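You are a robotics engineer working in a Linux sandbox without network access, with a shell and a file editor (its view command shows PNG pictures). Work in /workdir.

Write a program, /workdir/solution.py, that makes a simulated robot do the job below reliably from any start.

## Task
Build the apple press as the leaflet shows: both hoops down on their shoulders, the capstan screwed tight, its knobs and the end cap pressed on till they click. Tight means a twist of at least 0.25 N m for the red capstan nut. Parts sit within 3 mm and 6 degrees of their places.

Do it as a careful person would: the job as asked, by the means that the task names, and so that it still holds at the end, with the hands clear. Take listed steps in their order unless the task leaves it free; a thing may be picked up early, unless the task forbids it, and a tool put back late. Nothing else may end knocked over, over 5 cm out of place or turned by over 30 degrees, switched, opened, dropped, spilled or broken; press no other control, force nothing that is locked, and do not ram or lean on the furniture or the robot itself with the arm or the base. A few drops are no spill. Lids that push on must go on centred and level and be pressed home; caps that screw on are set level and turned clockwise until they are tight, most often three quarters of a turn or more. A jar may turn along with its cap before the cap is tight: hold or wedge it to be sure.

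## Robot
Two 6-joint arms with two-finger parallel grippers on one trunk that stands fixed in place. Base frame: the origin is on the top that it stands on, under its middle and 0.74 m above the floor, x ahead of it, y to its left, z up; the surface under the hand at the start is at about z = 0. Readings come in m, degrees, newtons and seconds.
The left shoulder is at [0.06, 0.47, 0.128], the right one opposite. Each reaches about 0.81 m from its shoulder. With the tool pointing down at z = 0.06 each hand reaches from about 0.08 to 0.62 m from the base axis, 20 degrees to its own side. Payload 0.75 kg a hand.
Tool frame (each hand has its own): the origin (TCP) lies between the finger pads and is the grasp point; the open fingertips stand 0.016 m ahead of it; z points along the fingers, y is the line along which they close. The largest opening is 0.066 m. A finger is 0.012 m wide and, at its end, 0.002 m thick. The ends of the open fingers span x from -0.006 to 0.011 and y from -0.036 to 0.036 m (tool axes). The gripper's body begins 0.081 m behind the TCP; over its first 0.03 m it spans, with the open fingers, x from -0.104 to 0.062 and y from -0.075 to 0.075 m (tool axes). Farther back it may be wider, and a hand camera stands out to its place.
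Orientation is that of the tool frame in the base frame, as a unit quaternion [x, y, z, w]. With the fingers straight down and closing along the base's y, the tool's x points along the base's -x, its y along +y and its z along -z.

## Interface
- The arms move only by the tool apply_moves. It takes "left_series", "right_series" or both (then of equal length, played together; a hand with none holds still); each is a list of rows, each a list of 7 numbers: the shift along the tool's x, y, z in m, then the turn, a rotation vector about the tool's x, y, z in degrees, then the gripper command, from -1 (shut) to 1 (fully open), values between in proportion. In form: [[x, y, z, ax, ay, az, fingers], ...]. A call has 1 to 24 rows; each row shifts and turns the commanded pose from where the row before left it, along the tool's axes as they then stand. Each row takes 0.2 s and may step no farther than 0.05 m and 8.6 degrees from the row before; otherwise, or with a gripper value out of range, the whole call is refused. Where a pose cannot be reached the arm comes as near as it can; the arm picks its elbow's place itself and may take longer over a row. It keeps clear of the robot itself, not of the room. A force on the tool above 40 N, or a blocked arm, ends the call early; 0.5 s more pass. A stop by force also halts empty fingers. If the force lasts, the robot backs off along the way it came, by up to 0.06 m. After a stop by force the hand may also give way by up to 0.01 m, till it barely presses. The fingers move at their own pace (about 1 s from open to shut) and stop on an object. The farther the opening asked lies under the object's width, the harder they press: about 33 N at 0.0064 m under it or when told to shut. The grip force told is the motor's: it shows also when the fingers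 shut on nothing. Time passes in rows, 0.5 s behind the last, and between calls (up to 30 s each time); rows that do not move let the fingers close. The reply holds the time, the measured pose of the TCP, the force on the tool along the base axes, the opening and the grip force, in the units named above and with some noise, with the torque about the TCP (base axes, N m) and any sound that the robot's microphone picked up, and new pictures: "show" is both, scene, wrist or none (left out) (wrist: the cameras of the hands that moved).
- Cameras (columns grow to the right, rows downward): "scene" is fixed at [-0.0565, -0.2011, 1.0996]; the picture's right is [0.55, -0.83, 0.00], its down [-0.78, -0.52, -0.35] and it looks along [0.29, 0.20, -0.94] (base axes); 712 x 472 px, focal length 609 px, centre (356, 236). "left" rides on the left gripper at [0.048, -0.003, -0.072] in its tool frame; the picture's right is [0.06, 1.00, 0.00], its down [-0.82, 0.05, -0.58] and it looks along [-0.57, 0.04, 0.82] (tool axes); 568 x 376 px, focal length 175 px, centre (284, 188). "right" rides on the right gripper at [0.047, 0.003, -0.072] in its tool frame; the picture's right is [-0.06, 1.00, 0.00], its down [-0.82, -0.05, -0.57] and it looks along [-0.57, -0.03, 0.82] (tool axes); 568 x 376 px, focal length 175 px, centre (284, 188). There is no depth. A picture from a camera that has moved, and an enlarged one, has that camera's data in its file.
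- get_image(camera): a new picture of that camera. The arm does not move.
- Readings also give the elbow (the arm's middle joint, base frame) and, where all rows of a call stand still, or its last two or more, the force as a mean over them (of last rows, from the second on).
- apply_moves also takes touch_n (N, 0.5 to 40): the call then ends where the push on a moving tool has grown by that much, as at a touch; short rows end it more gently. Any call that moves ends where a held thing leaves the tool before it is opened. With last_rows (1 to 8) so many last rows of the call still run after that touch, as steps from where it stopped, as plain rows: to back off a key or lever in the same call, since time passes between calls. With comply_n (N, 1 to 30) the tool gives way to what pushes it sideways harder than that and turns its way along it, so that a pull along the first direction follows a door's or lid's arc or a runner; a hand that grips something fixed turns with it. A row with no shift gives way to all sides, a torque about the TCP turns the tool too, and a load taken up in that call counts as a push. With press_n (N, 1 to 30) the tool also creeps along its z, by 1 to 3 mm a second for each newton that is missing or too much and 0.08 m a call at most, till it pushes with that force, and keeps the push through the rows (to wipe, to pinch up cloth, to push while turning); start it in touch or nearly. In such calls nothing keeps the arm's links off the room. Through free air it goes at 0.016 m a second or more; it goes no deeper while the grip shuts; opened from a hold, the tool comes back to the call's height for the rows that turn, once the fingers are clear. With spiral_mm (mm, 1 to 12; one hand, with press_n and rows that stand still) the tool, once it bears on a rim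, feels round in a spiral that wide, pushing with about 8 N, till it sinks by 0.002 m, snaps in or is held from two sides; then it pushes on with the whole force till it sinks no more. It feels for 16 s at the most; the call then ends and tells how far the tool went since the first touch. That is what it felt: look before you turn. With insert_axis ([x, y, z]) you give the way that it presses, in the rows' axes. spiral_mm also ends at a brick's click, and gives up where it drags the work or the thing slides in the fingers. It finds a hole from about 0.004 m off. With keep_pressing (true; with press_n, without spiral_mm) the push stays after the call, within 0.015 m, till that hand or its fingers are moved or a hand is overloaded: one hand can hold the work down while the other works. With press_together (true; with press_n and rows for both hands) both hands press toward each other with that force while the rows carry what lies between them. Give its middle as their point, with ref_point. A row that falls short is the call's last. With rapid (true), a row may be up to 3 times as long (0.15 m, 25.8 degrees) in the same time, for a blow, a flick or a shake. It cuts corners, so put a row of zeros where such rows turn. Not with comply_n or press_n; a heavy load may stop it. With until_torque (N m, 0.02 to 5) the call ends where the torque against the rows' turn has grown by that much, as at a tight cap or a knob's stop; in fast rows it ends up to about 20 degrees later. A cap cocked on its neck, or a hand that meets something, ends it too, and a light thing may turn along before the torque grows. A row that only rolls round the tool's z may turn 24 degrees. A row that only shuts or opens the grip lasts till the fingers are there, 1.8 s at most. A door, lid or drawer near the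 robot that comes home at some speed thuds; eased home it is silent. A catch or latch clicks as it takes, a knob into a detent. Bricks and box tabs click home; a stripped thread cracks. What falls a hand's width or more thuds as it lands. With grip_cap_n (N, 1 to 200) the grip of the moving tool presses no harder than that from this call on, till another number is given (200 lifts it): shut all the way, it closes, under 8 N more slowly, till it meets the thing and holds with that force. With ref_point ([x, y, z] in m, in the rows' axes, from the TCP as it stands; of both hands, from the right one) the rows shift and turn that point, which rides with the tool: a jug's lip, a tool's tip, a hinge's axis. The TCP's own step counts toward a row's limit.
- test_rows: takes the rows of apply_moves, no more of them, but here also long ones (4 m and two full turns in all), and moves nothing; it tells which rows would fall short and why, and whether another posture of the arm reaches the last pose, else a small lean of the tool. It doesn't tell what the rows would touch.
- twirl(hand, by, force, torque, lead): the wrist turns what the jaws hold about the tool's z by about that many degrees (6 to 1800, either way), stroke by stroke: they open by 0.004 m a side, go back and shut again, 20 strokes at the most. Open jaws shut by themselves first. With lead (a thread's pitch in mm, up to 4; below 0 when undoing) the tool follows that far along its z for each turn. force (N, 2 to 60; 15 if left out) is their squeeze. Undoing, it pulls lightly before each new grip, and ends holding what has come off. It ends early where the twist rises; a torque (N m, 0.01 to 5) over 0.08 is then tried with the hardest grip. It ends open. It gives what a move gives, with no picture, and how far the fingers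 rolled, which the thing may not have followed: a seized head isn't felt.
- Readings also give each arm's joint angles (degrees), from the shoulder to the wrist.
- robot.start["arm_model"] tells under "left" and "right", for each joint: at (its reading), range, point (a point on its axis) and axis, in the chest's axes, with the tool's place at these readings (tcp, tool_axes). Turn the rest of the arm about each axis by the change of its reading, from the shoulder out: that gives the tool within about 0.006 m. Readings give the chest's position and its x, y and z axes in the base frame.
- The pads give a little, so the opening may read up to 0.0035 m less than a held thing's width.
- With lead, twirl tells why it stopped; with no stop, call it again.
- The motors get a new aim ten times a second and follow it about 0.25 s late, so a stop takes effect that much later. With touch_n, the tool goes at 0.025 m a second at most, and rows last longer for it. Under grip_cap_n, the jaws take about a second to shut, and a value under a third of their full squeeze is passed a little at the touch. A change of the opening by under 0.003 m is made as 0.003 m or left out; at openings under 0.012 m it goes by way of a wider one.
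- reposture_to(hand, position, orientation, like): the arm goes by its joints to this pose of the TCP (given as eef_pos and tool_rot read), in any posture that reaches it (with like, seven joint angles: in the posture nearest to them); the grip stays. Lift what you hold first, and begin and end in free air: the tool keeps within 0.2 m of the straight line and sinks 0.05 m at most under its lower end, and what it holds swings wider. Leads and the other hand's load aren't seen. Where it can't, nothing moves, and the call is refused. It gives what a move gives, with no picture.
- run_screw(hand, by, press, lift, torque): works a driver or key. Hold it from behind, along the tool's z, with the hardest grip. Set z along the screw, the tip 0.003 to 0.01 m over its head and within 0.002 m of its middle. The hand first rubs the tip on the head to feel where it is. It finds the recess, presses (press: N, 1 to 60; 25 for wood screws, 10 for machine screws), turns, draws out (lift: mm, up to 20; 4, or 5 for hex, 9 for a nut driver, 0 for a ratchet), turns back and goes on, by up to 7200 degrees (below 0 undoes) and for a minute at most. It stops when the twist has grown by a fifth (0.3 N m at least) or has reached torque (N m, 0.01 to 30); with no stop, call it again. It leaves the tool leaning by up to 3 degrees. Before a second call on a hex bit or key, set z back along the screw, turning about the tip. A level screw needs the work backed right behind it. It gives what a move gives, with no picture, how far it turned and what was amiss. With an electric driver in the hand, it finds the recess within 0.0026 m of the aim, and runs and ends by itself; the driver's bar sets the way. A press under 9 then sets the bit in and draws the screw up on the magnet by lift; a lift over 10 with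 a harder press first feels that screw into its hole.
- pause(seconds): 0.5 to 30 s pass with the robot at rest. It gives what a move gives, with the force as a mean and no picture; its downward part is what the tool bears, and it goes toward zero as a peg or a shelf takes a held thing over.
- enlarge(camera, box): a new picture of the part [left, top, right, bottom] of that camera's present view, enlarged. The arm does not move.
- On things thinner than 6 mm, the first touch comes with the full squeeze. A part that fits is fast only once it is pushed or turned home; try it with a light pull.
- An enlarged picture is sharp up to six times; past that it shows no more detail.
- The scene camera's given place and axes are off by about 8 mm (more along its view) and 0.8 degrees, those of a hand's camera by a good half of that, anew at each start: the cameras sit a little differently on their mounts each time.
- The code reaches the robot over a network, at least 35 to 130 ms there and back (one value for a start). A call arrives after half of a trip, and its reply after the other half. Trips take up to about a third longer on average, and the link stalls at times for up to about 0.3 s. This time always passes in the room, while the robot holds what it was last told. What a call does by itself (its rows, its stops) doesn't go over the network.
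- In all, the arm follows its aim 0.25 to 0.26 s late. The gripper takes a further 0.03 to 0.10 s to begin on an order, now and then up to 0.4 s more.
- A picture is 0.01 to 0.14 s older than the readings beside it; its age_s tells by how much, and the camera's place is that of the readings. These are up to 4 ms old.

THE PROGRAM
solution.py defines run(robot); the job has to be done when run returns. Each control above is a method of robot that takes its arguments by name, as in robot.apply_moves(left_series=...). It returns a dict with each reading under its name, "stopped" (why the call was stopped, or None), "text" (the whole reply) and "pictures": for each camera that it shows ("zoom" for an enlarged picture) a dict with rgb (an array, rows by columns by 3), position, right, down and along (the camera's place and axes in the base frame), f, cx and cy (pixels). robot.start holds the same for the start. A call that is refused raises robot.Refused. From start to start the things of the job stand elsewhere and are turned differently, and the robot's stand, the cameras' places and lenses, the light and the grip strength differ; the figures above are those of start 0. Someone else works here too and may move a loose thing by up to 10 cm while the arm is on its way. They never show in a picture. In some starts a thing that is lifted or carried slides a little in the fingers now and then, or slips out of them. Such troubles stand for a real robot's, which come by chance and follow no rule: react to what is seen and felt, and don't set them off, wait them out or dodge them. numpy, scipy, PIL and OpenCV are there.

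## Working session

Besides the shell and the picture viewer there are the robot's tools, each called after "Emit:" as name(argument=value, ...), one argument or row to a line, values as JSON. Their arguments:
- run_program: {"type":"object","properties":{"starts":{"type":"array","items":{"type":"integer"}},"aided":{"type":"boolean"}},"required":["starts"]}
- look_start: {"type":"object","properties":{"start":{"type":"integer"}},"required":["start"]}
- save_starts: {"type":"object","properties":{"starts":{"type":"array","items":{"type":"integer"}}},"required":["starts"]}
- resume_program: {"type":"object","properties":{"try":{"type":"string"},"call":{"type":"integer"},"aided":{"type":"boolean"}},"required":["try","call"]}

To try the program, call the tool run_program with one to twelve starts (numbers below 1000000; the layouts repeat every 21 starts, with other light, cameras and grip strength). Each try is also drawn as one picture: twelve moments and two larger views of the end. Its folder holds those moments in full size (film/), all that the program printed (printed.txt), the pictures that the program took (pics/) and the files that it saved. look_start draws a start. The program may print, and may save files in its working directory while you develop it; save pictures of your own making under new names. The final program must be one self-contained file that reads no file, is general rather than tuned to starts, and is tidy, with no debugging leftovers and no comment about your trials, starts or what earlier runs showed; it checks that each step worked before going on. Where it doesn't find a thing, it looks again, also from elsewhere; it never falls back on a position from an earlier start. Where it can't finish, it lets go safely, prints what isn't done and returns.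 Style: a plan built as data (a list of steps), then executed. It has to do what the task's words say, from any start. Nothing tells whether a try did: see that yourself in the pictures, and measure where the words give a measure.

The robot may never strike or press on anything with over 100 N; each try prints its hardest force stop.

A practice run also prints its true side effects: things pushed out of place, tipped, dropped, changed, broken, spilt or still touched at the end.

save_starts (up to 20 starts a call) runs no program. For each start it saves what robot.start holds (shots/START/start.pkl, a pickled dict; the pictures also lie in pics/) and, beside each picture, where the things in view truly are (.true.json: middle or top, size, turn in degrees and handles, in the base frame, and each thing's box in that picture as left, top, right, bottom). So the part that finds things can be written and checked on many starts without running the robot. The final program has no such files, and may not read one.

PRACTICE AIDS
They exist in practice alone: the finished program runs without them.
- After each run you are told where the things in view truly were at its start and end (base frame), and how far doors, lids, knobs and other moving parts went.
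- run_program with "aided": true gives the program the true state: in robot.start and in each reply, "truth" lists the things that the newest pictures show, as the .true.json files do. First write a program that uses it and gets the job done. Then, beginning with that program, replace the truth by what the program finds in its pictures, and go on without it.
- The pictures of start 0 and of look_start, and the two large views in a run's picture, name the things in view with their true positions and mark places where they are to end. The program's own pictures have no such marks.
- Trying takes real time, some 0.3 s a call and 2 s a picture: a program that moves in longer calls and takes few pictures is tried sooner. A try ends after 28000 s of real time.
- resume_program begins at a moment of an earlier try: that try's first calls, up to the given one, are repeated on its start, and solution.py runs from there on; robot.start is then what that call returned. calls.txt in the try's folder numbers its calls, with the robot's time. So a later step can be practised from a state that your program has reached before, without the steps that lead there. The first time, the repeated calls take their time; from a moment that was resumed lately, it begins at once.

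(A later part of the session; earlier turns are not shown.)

```bash
cd /workdir && cat src/00_head.py src/25_parts.py src/30_arm.py
```

```text
"""Builds the apple press of the leaflet with two arms.

Every part is found by fitting its model to the pictures. The hand's camera then steers each
grasp and each insertion, because the arms' own readings are some degrees off.
"""
import contextlib
import copy
import functools
import itertools
from collections.abc import Callable
from dataclasses import dataclass, field, replace

import cv2
import numpy as np
from scipy.ndimage import minimum_filter1d
from scipy.optimize import least_squares
from scipy.spatial import cKDTree
from scipy.spatial.transform import Rotation

cv2.setNumThreads(1)

MM = 0.001
DEG = np.pi / 180
X, Y, Z = np.eye(3)


# ---------------------------------------------------------------- poses (4 x 4 matrices)

def unit(v):
    return v / np.maximum(np.linalg.norm(v, axis=-1, keepdims=True), 1e-12)


def frame(rotation=None, position=(0, 0, 0)):
    pose = np.eye(4)
    if rotation is not None:
        pose[:3, :3] = rotation
    pose[:3, 3] = position
    return pose


def shift(x=0.0, y=0.0, z=0.0):
    return frame(None, (x, y, z))


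def turn(vector):
    return frame(cv2.Rodrigues(np.array(vector, float))[0])


def twist(six):
    """The pose that shifts by the first three numbers and turns by the last three."""
    return frame(turn(six[3:])[:3, :3], six[:3])


def rotvec(pose):
    return Rotation.from_matrix(pose[:3, :3]).as_rotvec()


def six_of(pose):
    return np.r_[pose[:3, 3], rotvec(pose)]


def inv(pose):
    back = pose[:3, :3].T
    return frame(back, -back @ pose[:3, 3])


def carry(pose, points):
    return np.asarray(points) @ pose[:3, :3].T + pose[:3, 3]


def yaw_of(pose):
    return np.arctan2(pose[1, 0], pose[0, 0])


def wrap(angle, period=2 * np.pi):
    return (angle + period / 2) % period - period / 2


def flat(x, y, yaw=0.0, z=0.0):
    return shift(x, y, z) @ turn(yaw * Z)


def about(point, move):
    return shift(*point) @ move @ shift(*-np.asarray(point))


def turn_onto(a, b):
    """The smallest turn that takes direction a to direction b."""
    axis = np.cross(a, b)
    return turn(unit(axis) * np.arctan2(np.linalg.norm(axis), np.dot(a, b)))


# ---------------------------------------------------------------- the parts (sizes in mm)

FLOOR, SOLE, RIM, SPINDLE_TOP, BASKET = 24.3, 26.0, 42.8, 172.0, 46.0


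def pan_mesh():
    solids = [lathe('red', [(88, 19), (91.7, 21.7), (91.7, 38.8), (87.6, 38.8), (87.6, FLOOR), (69.8, FLOOR), (69.8, RIM),
                            (66.2, RIM), (66.2, FLOOR), (5.5, FLOOR), (5.5, 69)], sides=40),
              lathe('steel', [(5.9, 69), (5.9, 164), (4.8, SPINDLE_TOP)], sides=16),
              lathe('red', [(6.7, 88), (6.7, 112)], pose=shift(z=27) @ turn(-90 * DEG * Y), sides=16)]
    for k in range(8):
        solids.append(box('red', (42.5, 45.3), (-17.3, 17.3), (FLOOR, RIM), turn(k * 45 * DEG * Z)))
        solids.append(prism('red', [(43.6, 0), (64.4, -8.6), (64.4, 8.6)], FLOOR, 41.9, turn((k + 0.5) * 45 * DEG * Z)))
    return Mesh(*solids)


def stave_mesh():
    """Its origin is the foot of the flat face, and x points out of the basket."""
    def ring(radius, z, half=16.05, face=0.0):
        back = [(np.sqrt(radius ** 2 - y ** 2) - BASKET, y, z) for y in np.linspace(-half, half, 5)]
        return [(face, half, z), (face, -half, z), *back]

    steps = [(65.05, 0), (65.05, 31), (61.05, 31.1), (61.05, 72.8), (57.05, 73.8), (57.05, 91), (53.05, 97.1, 14.55, 1.45)]
    return Mesh(([ring(*step) for step in steps], False, 'oak'))


def capstan_mesh():
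    arm = [(52.2 + 8.4 * np.cos(a), 8.4 * np.sin(a)) for a in np.linspace(-90, 90, 7) * DEG] + [(10, 8.4), (10, -8.4)]
    solids = [tube('red', 6.5, 15.5, 0, 20, 24)]
    for side in (np.eye(4), turn(np.pi * Z)):
        solids.append(prism('red', arm, 7.2, 15.9, side))
        solids.append(lathe('steel', [(3.95, 15.9), (3.95, 30.3), (2.5, 32)], pose=side @ shift(52.1), sides=12))
    return Mesh(*solids)


def finger_mesh(opening, whole=True):
    """Both fingers in the tool's frame: their wedges and, if whole, the loops that hide part of the view."""
    solids = []
    for side in (1, -1):
        rings = []
        for back in (0, 70):
            low, high, z = -1.9 - 0.343 * back, 8.4 + 0.195 * back, 14.7 - back
            inner = opening / MM / 2 - 0.15 + 0.092 * back
            outer = inner + 0.5 + 0.356 * back
            rings.append([(low, side * inner, z), (high, side * inner, z), (high, side * outer, z), (low, side * outer, z)])
        solids.append((rings, False, 'black'))
        if whole:
            solids.append(box('black', (10, 33), side * (opening / MM / 2 + np.array([3, 30])), (-62, -41)))
    return Mesh(*solids)


def stand_mesh():
    """The robot's fixed parts: the pole in the middle and the feet of both arms."""
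    solids = [lathe('steel', [(56, 0), (56, 25), (34, 35), (34, 80)], sides=12),
              lathe('steel', [(27, 0), (32, 680)], pose=shift(3, 0, 60) @ turn(-17.3 * DEG * Y), sides=8)]
    for side in (1, -1):
        solids.append(lathe('black', [(110, 0), (110, 15), (72, 20), (72, 170)], pose=shift(60, 470 * side), sides=16))
        solids.append(box('black', (-125, 0), (side * 410, side * 530), (0, 65)))
    return Mesh(*solids)


def rack_mesh(lit=False):
    """The rack that the staves came in, or only those faces of it that lie in the light."""
    solids = [box('beech', (-12, 12), (-103, 103), (7, 8)) if lit else box('beech', (-58, 58), (-105, 105), (0, 8))]
    low = 19.9 if lit else 8
    for side in (1, -1):
        solids += [box('beech', side * np.array(xs), (-105, 105), (low, 21.7)) for xs in ((17.2, 24.8), (47.3, 54.9))]
        solids += [box('beech', (side * 24.8, side * 47.3), (y - 4.9, y + 4.9), (low, 20)) for y in range(-100, 101, 50)]
    return Mesh(*solids)


PAD = np.array([3.3, 0, 11]) * MM       # where the fingertips bear, in the tool's frame
LEANS = np.arange(-60, 61, 10) * DEG
ACROSS = np.r_[-130:-49:10, 50:131:10] * DEG        # leans for a part that lies on its side


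@dataclass
class Grasp:
    pose: np.ndarray        # of the tool in the part's frame
    width: float
    penalty: float = 0.0


def grasps(point, width, spins=(0,), leans=LEANS, penalty=0.0):
    """Grasps at a point (mm). At spin 0 the fingers close along y; the tool leans about that line.

    Upright grasps are best, and those are worst at which the fingers hide the part from the hand's camera.
    """
    return [Grasp(shift(*np.multiply(point, MM)) @ turn(spin * DEG * Z) @ turn((np.pi - lean) * Y) @ shift(*-PAD),
                  width * MM, penalty + 0.7 * lean ** 2 + 1.2 * np.exp(-(lean / DEG / 20 + 1.5) ** 2))
            for spin in spins for lean in leans]


def resting(mesh, *turns):
    """The mesh's pose on a top after these turns, with its middle over the origin."""
    pose = np.eye(4)
    for vector in turns:
        pose = turn(np.multiply(vector, DEG)) @ pose
    middle = carry(pose, mesh.middle)
    return shift(-middle[0], -middle[1], -carry(pose, mesh.points)[:, 2].min()) @ pose


@dataclass(eq=False)
class Kind:
    name: str
    mesh: Mesh
    tint: str
    count: int = 1
    turns: int = 24         # how many turns about its axis leave it the same; 24 stands for round
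    grasps: list = field(default_factory=list)
    tips: tuple = ()        # the turns by which it can lie on its side
    low_grasps: list = field(default_factory=list)      # more grasps for it then

    def __post_init__(self):
        self.rests = [np.eye(4)] + [resting(self.mesh, vector) for vector in self.tips]
        self.height = self.mesh.points[:, 2].max()
        self.skin = self.mesh.skin(2.5 * MM if self.mesh.radius < 0.2 else 8 * MM)
        self.twins = np.array([turn(2 * np.pi * k / self.turns * Z) for k in range(self.turns)])


STAND = Kind('stand', stand_mesh(), 'black', turns=1)
PAN = Kind('pan', pan_mesh(), 'red', turns=1)
LEAFLET = Kind('leaflet', Mesh(box('paper', (0, 298), (-210, 210), (0, 1), turn(-59 * DEG * Y))), 'pale', turns=1)
RACK = Kind('rack', rack_mesh(), 'wood', turns=2)
DRAIN = Kind('drain plate', Mesh(lathe('steel', [(7.4, 0), (40.8, 0), (40.8, 3), (12.8, 3), (12.8, 18), (7.4, 18)], True)),
             'pale', grasps=grasps((0, 0, 12.5), 25.6))
STAVE = Kind('stave', stave_mesh(), 'wood', 8, 1, tips=((90, 0, 0), (-90, 0, 0), (0, -90, 0), (0, 83.6, 0)),
             grasps=grasps((5.5, 0, 83), 11, (90, -90)) + grasps((4.5, 0, 83), 32.1, (0, 180), penalty=1.5),
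             low_grasps=grasps((7.5, 0, 60), 15, (90, -90), ACROSS) + grasps((9, 0, 60), 32.1, (0, 180), ACROSS)
             + grasps((5, 0, 60), 32.1, (0, 180), ACROSS))
BLACK_HOOP = Kind('black hoop', Mesh(tube('black', 62, 65, 0, 18, 48)), 'black', grasps=grasps((0, 63.5, 13), 3, (0, 180)))
SILVER_HOOP = Kind('silver hoop', Mesh(tube('steel', 58, 60.7, 0, 13, 48)), 'pale', grasps=grasps((0, 59.3, 8.5), 2.7, (0, 180)))
PRESS_PLATE = Kind('press plate', Mesh(tube('ply', 7, 40.4, 0, 16), tube('red', 7, 17.8, 16, 28)), 'wood',
                   grasps=grasps((0, 0, 24), 35.6))
BLOCK = Kind('block', Mesh(tube('beech', 6.9, 24, 0, 28)), 'wood', 2, tips=((0, 90, 0),),
             grasps=grasps((0, 0, 20), 48), low_grasps=grasps((0, 0, 15), 48, leans=ACROSS))
WASHER = Kind('washer', Mesh(tube('brass', 7.2, 16.6, 0, 9)), 'brass', grasps=grasps((0, 0, 6.5), 33.2))
CAPSTAN = Kind('capstan', capstan_mesh(), 'red', turns=2, grasps=grasps((0, 0, 13), 31))
KNOB = Kind('knob', Mesh(lathe('walnut', [(4, 14), (4, 0), (10.3, 0), (10.3, 16.8), (11.76, 26.2), (8.8, 32.6), (3.6, 33.9)],
                               sides=24)), 'wood', 2, tips=((0, 86.8, 0),),
            grasps=grasps((0, 0, 12), 20.6), low_grasps=grasps((0, 0, 12), 20.6, leans=ACROSS))
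CAP = Kind('end cap', Mesh(lathe('black', [(10.4, 0), (10.4, 14), (7, 17.6), (1, 19)], sides=24)), 'black',
           tips=((0, 90, 0),), grasps=grasps((0, 0, 9), 20.8), low_grasps=grasps((0, 0, 8), 20.8, leans=ACROSS))
LOOSE = [PRESS_PLATE, CAPSTAN, BLACK_HOOP, SILVER_HOOP, DRAIN, BLOCK, WASHER, STAVE, KNOB, CAP]


@dataclass(eq=False)
class Thing:
    kind: Kind
    pose: np.ndarray
    rating: float = 1.0     # how well it matched the last picture that showed it

    @property
    def middle(self):
        return carry(self.pose, self.kind.mesh.middle)

    @property
    def points(self):
        return carry(self.pose, self.kind.mesh.points)

    @property
    def upright(self):
        return self.pose[2, 2] > 0.9


# ---------------------------------------------------------------- arms

WIDEST = 0.066
UPPER_ARM, FOREARM, HAND = np.array([0.06, 0, 0.3]), 0.3, 0.2
LOWEST = np.radians([-168, -98, 2, -160, 12, -168])
HIGHEST = np.radians([168, 66, 170, 160, 121, 168])
STIFFNESS = np.array([90, 250, 260, 50, 100, 35])     # N m to a radian
USUAL, PARKED = np.radians([0, 15, 75, 0, 80, 0]), np.radians([-25, -22, 101, 0, 101, 0])


class Trouble(Exception):
    """A step didn't work out; it may be tried again."""


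def misreading(joints, errors):
    """How far the joints truly stand from their readings."""
    return errors[:6] + errors[15:21] * np.sin(joints) + errors[21:] * np.cos(joints)


class Lag:
    """How far each joint stays behind its aim: by its weight, by friction, and by a rest that holds only nearby."""

    def __init__(self):
        self.sizes = np.radians([[0, 0.22, 0], [-0.92, 0.58, 0], [-0.35, 0.5, 0], [0.58, 0.19, 0], [-0.26, 0.19, 0], [0, 0.33, 0]])
        self.doubts = np.array([np.diag(np.maximum(0.3 * row, 0.1 * DEG) ** 2) for row in np.abs(self.sizes)])

    @staticmethod
    def terms(joints, ways):
        weight, rubbing = np.ones(6), np.ones(6)
        weight[1] = (np.sin(joints[1] + 0.2) + np.sin(joints[1] + joints[2])) / 1.17
        weight[3] = np.sin(joints[3]) * np.sin(joints[4]) * np.sin(joints[1] + joints[2])
        rubbing[1] = 0.1 + 0.9 * abs(weight[1])
        return np.c_[weight, ways * rubbing, np.ones(6)]

    def at(self, joints, ways):
        return (self.terms(joints, ways) * self.sizes).sum(1)

    def forget(self, moved):
        kept = np.exp(-moved / (30 * DEG))
        self.sizes[:, 2] *= kept
        self.doubts *= np.outer([1, 1, kept], [1, 1, kept])
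        self.doubts[:, 2, 2] += (1.03 - kept ** 2) * (0.15 * DEG) ** 2

    def learn(self, joints, ways, behind, chosen):
        errors = behind - self.at(joints, ways)
        noise = np.array([0.11, 0.11, 0.11, 0.11, 0.11, 0.15]) * DEG + np.array([0, 0.5, 1, 0, 0.5, 0]) * 0.03 * DEG / np.sin(joints[2] / 2 - 0.1) ** 1.5
        for k in np.flatnonzero(chosen & (np.abs(errors) < 1.2 * DEG)):
            terms = self.terms(joints, ways)[k]
            gain = self.doubts[k] @ terms / (terms @ self.doubts[k] @ terms + noise[k] ** 2)
            self.sizes[k] += gain * errors[k]
            self.doubts[k] -= np.outer(gain, terms @ self.doubts[k])


class Arm:
    """One arm. Joints are those that it reads; poses are true ones, as far as errors is known."""

    def __init__(self, robot, side):
        self.robot, self.side = robot, side
        self.sign = 1 if side == 'right' else -1
        self.shoulder = np.array([0.06, -0.47 * self.sign, 0.128])
        self.errors = np.zeros(27)      # joint offsets, the camera's place on the hand, the base's shift, the joints' waves
        self.nudge = np.eye(4)          # what the last look found to be left of the error
        self.load = None                # the thing that it holds, with its pose in the tool's frame
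        self.lag, self.adrift = Lag(), True     # adrift: the motors' aim is only roughly known
        self.fingers = WIDEST
        self.clicks = 0                 # how many were heard while it moved
        self.read(robot.start)
        self.aim = self.joints
        first = Picture(robot.start['pictures'][side])
        self.lens, self.mount = first, inv(self.nominal(self.joints)) @ first.told

    @property
    def parked(self):
        return np.abs(self.joints - PARKED).max() < 4 * DEG

    def links(self, joints):
        """The elbow, the wrist and the tool's pose for each row of joint angles."""
        q = np.atleast_2d(joints) * [self.sign, 1, 1, self.sign, 1, self.sign]
        fore = Rotation.from_euler('ZY', np.c_[q[:, 0], q[:, 1] + q[:, 2]])
        elbow = self.shoulder + Rotation.from_euler('ZY', q[:, :2]).apply(UPPER_ARM)
        wrist = elbow + fore.apply(FOREARM * Z)
        tool = np.tile(np.eye(4), (len(q), 1, 1))
        tool[:, :3, :3] = (fore * Rotation.from_euler('ZYZ', q[:, 3:])).as_matrix()
        tool[:, :3, 3] = wrist + HAND * tool[:, :3, 2]
        return elbow, wrist, tool

    def nominal(self, joints):
        tools = self.links(joints)[2]
        return tools if np.ndim(joints) > 1 else tools[0]

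    def solve(self, poses):
        """The joint angles for nominal poses; NaN where the arm is too short."""
        reach = poses[..., :3, 3] - HAND * poses[..., :3, 2] - self.shoulder
        upper, bend = np.linalg.norm(UPPER_ARM), np.arctan2(UPPER_ARM[0], UPPER_ARM[2])
        cosine = ((reach ** 2).sum(-1) - upper ** 2 - FOREARM ** 2) / (2 * upper * FOREARM)
        elbow = np.arccos(np.clip(cosine, -1, 1))
        swing = np.arctan2(reach[..., 1], reach[..., 0])
        lift = (np.arctan2(np.hypot(reach[..., 0], reach[..., 1]), reach[..., 2]) - bend
                - np.arctan2(FOREARM * np.sin(elbow), upper + FOREARM * np.cos(elbow)))
        fore = Rotation.from_euler('ZY', np.stack([swing, lift + elbow + bend], -1)).as_matrix()
        m = np.swapaxes(fore, -1, -2) @ poses[..., :3, :3]
        q = np.stack([swing, lift, elbow + bend, np.arctan2(m[..., 1, 2], m[..., 0, 2]),
                      np.arccos(np.clip(m[..., 2, 2], -1, 1)), np.arctan2(m[..., 2, 1], -m[..., 2, 0])], -1)
        return np.where(cosine[..., None] < 1, q * [self.sign, 1, 1, self.sign, 1, self.sign], np.nan)

    def tool(self, joints=None, errors=None):
        joints, errors = self.joints if joints is None else joints, self.errors if errors is None else errors
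        return self.nudge @ shift(*errors[12:15]) @ self.nominal(joints + misreading(joints, errors))

    def camera(self, joints=None, errors=None):
        errors = self.errors if errors is None else errors
        return self.tool(joints, errors) @ twist(errors[6:12]) @ self.mount

    def joints_for(self, poses):
        true = self.solve(inv(self.nudge @ shift(*self.errors[12:15])) @ poses)
        return true - misreading(true - misreading(true, self.errors), self.errors)

    @staticmethod
    def allows(joints, spare=0.0):
        """Whether the joints lie in their ranges, with the elbow bent by this much more than it must be."""
        return ((joints > LOWEST) & (joints < HIGHEST)).all(-1) & (joints[..., 2] > 19 * DEG + spare)

    def read(self, reply):
        """Takes in a reply. The joints read coarsely, so the finer reading of the tool's position refines them."""
        self.reply = reply
        self.clicks += any(sound in reply['text'].partition('heard')[2] for sound in ('snap', 'click'))
        joints = np.radians(np.delete(reply[self.side + '_joint angles'], 2))
        places = self.nominal(joints + 1e-5 * np.eye(7, 6))[:, :3, 3]
        slopes = (places[:6] - places[6]) / 1e-5
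        off = reply[self.side + '_eef_pos'] - places[6]
        self.joints = joints + slopes @ np.linalg.solve(slopes.T @ slopes + 0.01 * np.eye(3), off)
        self.opening = reply[self.side + '_opening']
        self.force = np.array(reply.get(self.side + '_mean force', reply[self.side + '_ft_force']))
        self.torque = np.array(reply[self.side + '_ft_torque'])

    def slopes(self, point):
        """How a point of the tool's frame shifts, and how the tool turns, with each joint."""
        poses = self.tool(self.joints + 1e-5 * np.eye(7, 6)) @ shift(*point)
        return np.array([np.r_[(pose - poses[6])[:3, 3], rotvec(pose @ inv(poses[6]))] for pose in poses[:6]]).T / 1e-5

    def rows(self, aims):
        """The rows that take the motors' aim through these joint angles."""
        poses, rows = self.nominal(np.vstack([self.aim, aims])), []
        for a, b in zip(poses, poses[1:]):
            step = six_of(inv(a) @ b)
            count = int(max(np.linalg.norm(step[:3]) / 0.049, np.linalg.norm(step[3:]) / (8.5 * DEG))) + 1
            for k in range(count):
                part = six_of(inv(twist(step * k / count)) @ twist(step * (k + 1) / count))
                rows.append([*np.round(np.r_[part[:3], part[3:] / DEG], 9).tolist(), 2 * self.fingers / WIDEST - 1])
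        return rows

    def send(self, aims, **options):
        """Takes the motors' aim through these joint angles; returns why it stopped, if it did."""
        rows = self.rows(aims)
        for first in range(0, len(rows), 24):
            self.read(self.robot.apply_moves(**{self.side + '_series': rows[first:first + 24]}, **options))
            if self.reply['stopped']:
                self.aim, self.adrift = self.joints + self.lag.at(self.joints, 0), True
                if self.load and 'left the tool' in self.reply['stopped']:
                    lost, self.load = self.load, None
                    raise Trouble(f'the {lost.kind.name} slipped out of the fingers')
                return self.reply['stopped']
        self.aim = aims[-1]
        return None

    def anchor(self):
        """Gives the motors a known aim again, where the arm stands in free air."""
        aim = self.joints + self.lag.at(self.joints, 0)
        pose = self.nominal(aim)
        try:
            self.read(self.robot.reposture_to(hand=self.side, position=pose[:3, 3].tolist(), like=np.insert(aim / DEG, 2, 0).tolist(),
                                              orientation=Rotation.from_matrix(pose[:3, :3]).as_quat().tolist()))
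        except self.robot.Refused:
            return
        self.aim, self.adrift = aim, bool(self.reply['stopped'])

    def follow(self, path, free=True, **options):
        """Moves through these joint angles, aiming ahead of each joint by its lag.

        In free air the aim then goes back to where friction holds the joints still, and the lag is learnt.
        """
        start, ways, runs, aims = self.joints, np.zeros(6), np.zeros(6), []
        for before, joints in zip([start, *path], path):
            step = joints - before
            ways, runs = np.clip(ways + step / (0.04 * DEG), -1, 1), step + runs * (runs * step >= 0)
            aims.append(joints + self.lag.at(joints, ways))
        rest = [aims[-1], aims[-1], path[-1] + self.lag.at(path[-1], 0)] if free else []
        stopped = self.send(aims + rest, **options)
        if free and not stopped:
            self.lag.forget(np.abs(self.joints - start).max())
            direct = np.abs(runs - (path[-1] - start)) < 1e-6
            self.lag.learn(self.joints, ways, aims[-1] - self.joints, np.abs(runs) > np.where(direct, 0.08, 0.8) * DEG)
        return stopped

    def move(self, pose, step=0.012, **options):
        """Takes the tool along a straight line; returns why it stopped, if it did."""
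        start = self.tool()
        way = six_of(inv(start) @ pose)
        count = int(max(np.linalg.norm(way[:3]) / step, np.linalg.norm(way[3:]) / (4 * DEG))) + 1
        path = self.joints_for(np.array([start @ twist(way * (k + 1) / count) for k in range(count)]))
        if not self.allows(path, -4 * DEG).all():
            raise Trouble('a place is out of reach')
        return self.follow(path, **options)

    def inch(self, point, offset):
        """Shifts a point of the tool's frame a little sideways by the two joints that do it best."""
        slopes = self.slopes(point)[:2]
        pair = max(([0, 3], [0, 4], [3, 4]), key=lambda pair: abs(np.linalg.det(slopes[:, pair])))
        step = np.zeros(6)
        step[pair] = np.linalg.solve(slopes[:, pair], offset[:2])
        self.follow([self.joints + step * (np.abs(step) * np.linalg.norm(slopes, axis=0) > 0.25 * MM)])

    def lean(self, point, force, torque=(0, 0, 0), rows=4):
        """Aims the motors so that a point of the tool's frame pushes and twists that hard where it now stands."""
        offset = np.r_[force, torque] @ self.slopes(point) / STIFFNESS
        aim = self.joints + offset + self.lag.at(self.joints, np.clip(offset / (0.5 * DEG), -1, 1))
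        return self.send([*np.linspace(self.aim, aim, rows + 1)[1:], aim, aim])

    def miss(self, pose, point=PAD):
        """How far a point of the tool's frame is from where this pose would have it."""
        return carry(pose, point) - carry(self.tool(), point)

    def grip(self, opening):
        self.fingers = float(np.clip(opening, 0, WIDEST))
        self.send([self.aim])
```

```bash
cd /workdir && cat src/50_space.py src/55_ways.py
```

```text
# ---------------------------------------------------------------- room to move

PARTS_TOP, LEAFLET_TOP = 0.115, 0.255       # no loose part is higher than the one, nothing at all than the other


@functools.lru_cache(maxsize=None)
def hand_spheres(opening):
    """Spheres (x, y, z, radius) in the tool's frame that enclose the fingers, the gripper and its cameras."""
    half, spheres = opening / MM / 2, []
    for side in (1, -1):
        for back in (1, 4, 8, 13, 19, 26, 34, 43, 53, 64, 76, 88):
            radius = min(0.5 + 0.178 * back, 13)
            for x in np.linspace(-1.9 - 0.343 * back + radius, 8.4 + 0.195 * back - radius, 4 if back < 30 else 3):
                spheres.append((x, side * (half + 0.092 * back + radius), 14.7 - back, 1.12 * radius))
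        spheres += [(22, side * (half + 16), -52, 16), (-86, side * 12, -108, 25)]
        spheres += [(x, side * y, -101, 22) for x in (-15, 15) for y in (12, 32, max(half + 22, 40))]
    spheres += [(48, 0, -85, 18), (35, 0, -105, 22), (-50, 0, -118, 26), (0, 0, -130, 36), (0, 0, -165, 38), (0, 0, -200, 42)]
    return np.array(spheres) * MM


def arm_spheres(arm, joints, opening, load=None):
    """The middles (for each row of joints) and the radii of spheres round the forearm, the hand and its load."""
    spheres = hand_spheres(round(opening, 3))
    if load:
        points = carry(load.pose, load.kind.skin[::max(1, len(load.kind.skin) // 160)])
        spheres = np.vstack([spheres, np.c_[points, np.full(len(points), MM)]])
    tools = arm.tool(np.atleast_2d(joints))
    elbows, wrists, _ = arm.links(joints)
    middles = spheres[:, :3] @ tools[:, :3, :3].transpose(0, 2, 1) + tools[:, None, :3, 3]
    forearm = wrists[:, None] + np.linspace(0.12, 1, 7)[:, None] * (elbows - wrists)[:, None]
    return np.concatenate([middles, forearm], 1), np.r_[spheres[:, 3], np.full(7, 0.042)]


class Space:
    """What an arm has to keep clear of: the bench, these things and its own upper arm."""
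    FAR = 0.04

    def __init__(self, things, more=(), floor=0.0):
        self.tree = cKDTree(np.vstack([*(carry(thing.pose, thing.kind.skin) for thing in things), *more]))
        self.floor = floor

    def room(self, arm, joints, opening, load=None):
        """For each row of joints, the least distance to an obstacle and the height of the lowest point."""
        middles, radii = arm_spheres(arm, joints, opening, load)
        distances = middles[..., 2] - self.floor + 0.005 * (radii < 0.003)
        for group in (radii < 0.012, radii >= 0.012):
            nearest = self.tree.query(middles[:, group], distance_upper_bound=self.FAR + radii[group].max())[0]
            distances[:, group] = np.minimum(distances[:, group], nearest)
        upper = arm.links(joints)[0] - arm.shoulder
        offsets = middles[:, :-7] - arm.shoulder
        along = np.clip((offsets * upper[:, None]).sum(2) / (upper ** 2).sum(1, keepdims=True), 0, 1)
        own = np.linalg.norm(offsets - along[..., None] * upper[:, None], axis=2) - 0.045
        distances[:, :-7] = np.minimum(distances[:, :-7], own)
        return np.minimum((distances - radii).min(1), self.FAR), (middles[..., 2] - radii).min(1)

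    def gaps(self, arm, joints, opening, load=None):
        """The least distance to an obstacle for each row of joints; under zero where they aren't allowed."""
        joints = np.atleast_2d(joints)
        allowed = arm.allows(joints)
        return np.where(allowed, self.room(arm, np.where(allowed[:, None], joints, USUAL), opening, load)[0], -1.0)

    def route(self, arm, goal, height):
        """Rows of joints that take the arm to the goal; it draws up and in to get round things and over this height."""
        hops = np.radians([[0, -lift, fold, 0, 0, 0] for lift, fold in ((0, 0), (5, 0), (10, 0), (16, 4), (24, 6), (36, 16), (48, 22))])
        best = None
        for first, last in sorted(itertools.product(range(len(hops)), repeat=2), key=sum):
            corners = np.array([arm.joints, arm.joints + hops[first], goal + hops[last], goal])
            if not arm.allows(corners[1:], -6 * DEG).all():
                continue
            path = dense(corners)
            gaps, heights = self.room(arm, path, max(arm.opening, arm.fingers), arm.load)
            places = arm.nominal(path)[:, :3, 3]
            gone = np.r_[0, np.cumsum(np.linalg.norm(np.diff(places, axis=0), axis=1))]

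            def surplus(values, level, slope):
                return (values - np.minimum(level, np.minimum(values[0] + slope * gone, values[-1] + slope * (gone[-1] - gone)))).min()

            spare = min(surplus(gaps, 0.024, 0.2) + 0.002, 0.2 * (surplus(heights, height, 0.6) + 0.008))
            if surplus(gaps, 0.009, 0.05) > -0.002 and (best is None or spare > best[0]):
                best = spare, path, gaps
                if spare >= 0:
                    break
        if best is None:
            raise Trouble('there is no free way')
        return paced(arm, *best[1:])


def dense(corners):
    """Joint angles along straight lines between the corners, about a centimetre of the hand's way apart."""
    path = [corners[0]]
    for a, b in zip(corners, corners[1:]):
        path += list(np.linspace(a, b, int(np.ceil(np.abs(b - a) @ [45, 45, 45, 20, 20, 11])) + 1)[1:])
    return np.array(path + path[-1:] * (len(path) < 2))


def paced(arm, path, gaps):
    """Rows along a path: short where little room is left, and shorter still at the start and the end."""
    poses = arm.nominal(path)
    shifts = np.linalg.norm(np.diff(poses[:, :3, 3], axis=0), axis=1)
    turns = Rotation.from_matrix(poses[:-1, :3, :3].transpose(0, 2, 1) @ poses[1:, :3, :3]).magnitude()
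    pace = np.clip(0.3 + minimum_filter1d(gaps, 5)[1:] / 0.03, 0.3, 1)
    rows = np.maximum(np.maximum(shifts / 0.036, turns / (7.5 * DEG)) / pace, np.abs(np.diff(path, axis=0)).max(1) / (12 * DEG))
    total = np.r_[0, np.cumsum(rows + 1e-9)]
    steps = np.minimum(1, 0.35 * (1 + np.minimum(np.arange(int(total[-1]) + 3), np.arange(int(total[-1]) + 3)[::-1])))
    marks = np.cumsum(steps) * total[-1] / steps.sum()
    return np.stack([np.interp(marks, total, column) for column in path.T], 1)


# ---------------------------------------------------------------- choosing arms and grasps

HOVER, LIFT = 0.045, 0.035      # how far back the hand looks before a grasp, and how far it lifts after it
APPROACH, RELEASE = 0.014, 0.009        # how much wider than the part the fingers stand
RELAY = 6.0     # what it costs to put a part down on its way and take it anew


@dataclass
class Seat:
    """Where a part is to go: any of the poses, given in the frame of the base."""
    base: Thing
    poses: np.ndarray
    mouth: float            # how high above its place the part begins to go in
    drop: float = 0.0       # how far it may slide home by itself
    clear: float = 0.01     # how far above the mouth it is lined up
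    doors: tuple = ((0, 0, 0),)     # where, from there, it may come from
    yielding: tuple = ()    # things that give way to a finger

    @property
    def entry(self):
        return self.mouth + self.clear


@dataclass
class Choice:
    """A way to take a part or to put it down, and what speaks against it."""
    cost: float = np.inf
    pose: np.ndarray = None
    drop: float = 0.0
    door: tuple = None
    thing: Thing = None
    hold: tuple = None
    seat: Seat = None

    def __lt__(self, other):
        return self.cost < other.cost


def strain(arm, poses):
    """How awkward the arm stands at each pose; infinite where it has no reach to spare."""
    joints = arm.joints_for(poses.reshape(-1, 4, 4))
    _, lift, elbow, roll, wrist, spin = joints.T / DEG
    cost = ((np.maximum(45 - elbow, 0) / 20) ** 2 + (np.maximum(40 - wrist, 0) / 20) ** 2 + (np.maximum(wrist - 105, 0) / 12) ** 2
            + (roll / 110) ** 2 + (spin / 170) ** 4 + (np.maximum(lift - 50, 0) / 12) ** 2)
    margin = (joints > LOWEST + 3 * DEG).all(1) & (joints < HIGHEST - 3 * DEG).all(1)
    return np.where(arm.allows(joints, 4 * DEG) & margin, cost, np.inf).reshape(poses.shape[:-2])


def handy(tools):
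    """Whether the fingers point downward and close along a level line."""
    return (np.abs(tools[..., 2, 1]) < 0.2) & (tools[..., 2, 2] < -0.3)


def cramp(gap, least=0.003):
    """What it costs to have only this much room."""
    return np.inf if gap < least else 2 * max(0, 1 - (gap - least) / 0.008) ** 2


def cheapest(costs, finish, bound=np.inf):
    """The best of the choices that finish gives; it only adds to their costs, so the dear ones needn't be tried."""
    best = Choice()
    for index in np.argsort(costs):
        if costs[index] >= min(best.cost, bound):
            break
        best = min(best, finish(index))
    return best


def backed(pose, distances):
    return np.array([pose @ shift(z=-distance) for distance in distances])


def raised(pose, heights):
    return np.array([shift(z=height) @ pose for height in heights])


class Ways:
    """Finds how a part can be taken from among the things, and how it can be put down among them."""

    def __init__(self, things, brush=0.0):
        self.things, self.spaces = things, {}
        self.brush = brush      # how much closer than usual the fingers may come to what lies round a part

    def space(self, near, *but):
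        key = (*np.round(near[:2], 1), *but)
        if key not in self.spaces:
            self.spaces[key] = Space([thing for thing in self.things if thing not in but and (
                thing.kind is STAND or np.linalg.norm(thing.middle - near) < 0.35 + thing.kind.mesh.radius)])
        return self.spaces[key]

    def take(self, arm, thing, grasp, bound=np.inf):
        """The choice holds the thing's pose that the grasp belongs to."""
        poses = thing.pose @ thing.kind.twins
        tools = poses @ grasp.pose
        if not handy(tools).any():
            return Choice()
        costs = np.maximum(strain(arm, tools), strain(arm, shift(z=LIFT) @ tools)) + np.where(handy(tools), 0, np.inf)
        opening = min(grasp.width + APPROACH, WIDEST)

        def finish(index):
            joints = arm.joints_for(backed(tools[index], np.linspace(0, HOVER, 4)))
            gaps = self.space(thing.middle, thing).gaps(arm, joints, opening)
            if thing not in self.spaces:
                self.spaces[thing] = Space([thing], floor=-1)
            own = self.spaces[thing].gaps(arm, joints[:2], opening).min()
            return Choice(costs[index] + cramp(gaps.min() + self.brush) + cramp(gaps[-1], 0.009) + cramp(own + 0.008, 0.01), poses[index])

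        return cheapest(costs, finish, bound)

    def put(self, arm, seat, kind, grasp, bound=np.inf, but=None):
        """The choice holds the part's pose in the frame of the seat's base."""
        tools = seat.base.pose @ seat.poses @ grasp.pose
        costs = np.maximum(strain(arm, shift(z=seat.drop) @ tools), strain(arm, shift(z=seat.entry) @ tools))
        opening, load = min(grasp.width + RELEASE, WIDEST), Thing(kind, inv(grasp.pose))
        heights = np.unique(np.r_[np.arange(0, seat.entry, 0.008), seat.drop, seat.entry])

        def finish(index):
            space = self.space(tools[index][:3, 3], but, *seat.yielding)
            gaps = space.gaps(arm, arm.joints_for(raised(tools[index], heights)), opening)
            gaps, best = np.minimum.accumulate(gaps[::-1])[::-1], Choice()
            for height, gap in zip(heights[heights <= seat.drop], gaps):
                cost = costs[index] + cramp(gap) + height / 0.04
                if cost < best.cost:
                    away = backed(shift(z=height) @ tools[index], (0.01, 0.025, HOVER))
                    best = min(best, Choice(cost + cramp(space.gaps(arm, arm.joints_for(away), opening).min()), seat.poses[index], height))
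            entry = shift(z=seat.entry) @ tools[index]
            for door in seat.doors if best.pose is not None else ():
                offset = (seat.base.pose @ best.pose)[:3, :3] @ door
                joints = arm.joints_for(np.array([shift(*offset * share) @ entry for share in (1, 0.5)]))
                if (space.gaps(arm, joints, grasp.width, load) > [0.008, 0.002]).all():
                    return replace(best, door=door)
            return Choice()

        return cheapest(costs, finish, bound)


def bench_stops(things, kind):
    """Poses of a part on free spots of the bench, and what each costs for want of room or of a firm stand."""
    spots = np.array([(x, y) for x in np.arange(0.06, 0.5, 0.015) for y in np.arange(-0.36, 0.37, 0.015)])
    points = np.vstack([carry(thing.pose, thing.kind.skin) for thing in things])
    room = cKDTree(points[points[:, 2] < PARTS_TOP, :2]).query(spots)[0]
    stops, costs, taken = [], [], np.zeros(len(spots), bool)
    for index in np.argsort(0.1 * np.abs(spots[:, 1]) - np.minimum(room, 0.1)):
        for rest in () if taken[index] else kind.rests:
            upright = rest[2, 2] > 0.9
            spare = room[index] - np.linalg.norm(carry(rest, kind.mesh.points)[:, :2], axis=1).max()
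            for yaw in np.arange(0, 360 / kind.turns if upright else 360, 30) * DEG if spare > 0.015 else ():
                stops.append(flat(*spots[index], yaw) @ rest)
                costs.append(max(0, 2 - spare / 0.025) + 1.5 * (not upright))
        if not taken[index]:
            taken |= np.linalg.norm(spots - spots[index], axis=1) < 0.08
    return np.array(stops), np.array(costs)


def bench_strains(arm, kind, grasp, stops):
    """What it costs to have a part at each stop with this grasp, as far as the arm and the bench decide that."""
    tools = stops[:, None] @ kind.twins @ grasp.pose
    spheres = hand_spheres(round(min(grasp.width + APPROACH, WIDEST), 3))
    fits = handy(tools)
    fits[fits] = (tools[fits][:, 2, :3] @ spheres[:, :3].T + tools[fits][:, 2, 3:] - spheres[:, 3]).min(1) > 0.001
    strains = np.full(fits.shape, np.inf)
    if fits.any():
        strains[fits] = np.maximum(strain(arm, tools[fits]), strain(arm, shift(z=LIFT) @ tools[fits]))
    return strains.min(1)


class Journey:
    """How one of some like parts gets to a seat: in one go, or by stops on the bench at which a hand takes it anew."""

    def __init__(self, ways, arms, parts, seat):
        self.ways, self.parts, self.kind = ways, parts, parts[0].kind
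        self.holds = list(itertools.product(arms, self.kind.grasps + self.kind.low_grasps * any(not part.upright for part in parts)))
        self.penalties = np.array([grasp.penalty for _, grasp in self.holds])
        but = parts[0] if len(parts) == 1 else None
        self.direct = self.penalties + [self.ways.put(arm, seat, self.kind, grasp, but=but).cost for arm, grasp in self.holds]

    def pick(self, parts, onward):
        """The cheapest way to take one of the parts, given what the rest of the way costs with each hold."""
        def finish(index):
            best = Choice()
            for part in parts:
                best = min(best, replace(self.ways.take(self.holds[index][0], part, self.holds[index][1], best.cost), thing=part))
            return replace(best, cost=best.cost + onward[index], hold=self.holds[index])

        return cheapest(onward, finish)

    def first_pick(self):
        best = self.pick(self.parts, self.direct)
        return best if best.cost < RELAY + self.direct.min() + 2 else min(best, self.pick(self.parts, self.onward))

    def stops(self):
        return bench_stops(self.ways.things, self.kind)

    def at_stops(self, arm, grasp):
        return bench_strains(arm, self.kind, grasp, self.stops[0]) + self.stops[1]

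    def table(self):
        return np.stack([self.at_stops(*hold) for hold in self.holds], 1)

    def onward(self):
        """What the way to the seat costs with each hold, by up to two stops."""
        costs = self.direct
        for _ in range(2):
            from_stops = (self.table + costs).min(1, keepdims=True)
            costs = np.minimum(costs, (self.table + from_stops).min(0) + RELAY + self.penalties)
        return costs

    def stop(self, arm, grasp, bench):
        """The best seat on the bench for the part as the hand now holds it."""
        def finish(index):
            seat = Seat(bench, self.stops[0][index] @ self.kind.twins, 0, clear=0.02)
            cost = self.ways.put(arm, seat, self.kind, grasp).cost + 2 * self.stops[1][index]
            if cost < np.inf:
                cost += self.pick([Thing(self.kind, self.stops[0][index])], self.onward).cost
            return Choice(cost, seat=seat)

        costs = self.at_stops(arm, grasp) + (self.table + self.onward).min(1)
        costs[np.argsort(costs)[60:]] = np.inf
        return cheapest(costs, finish)
```

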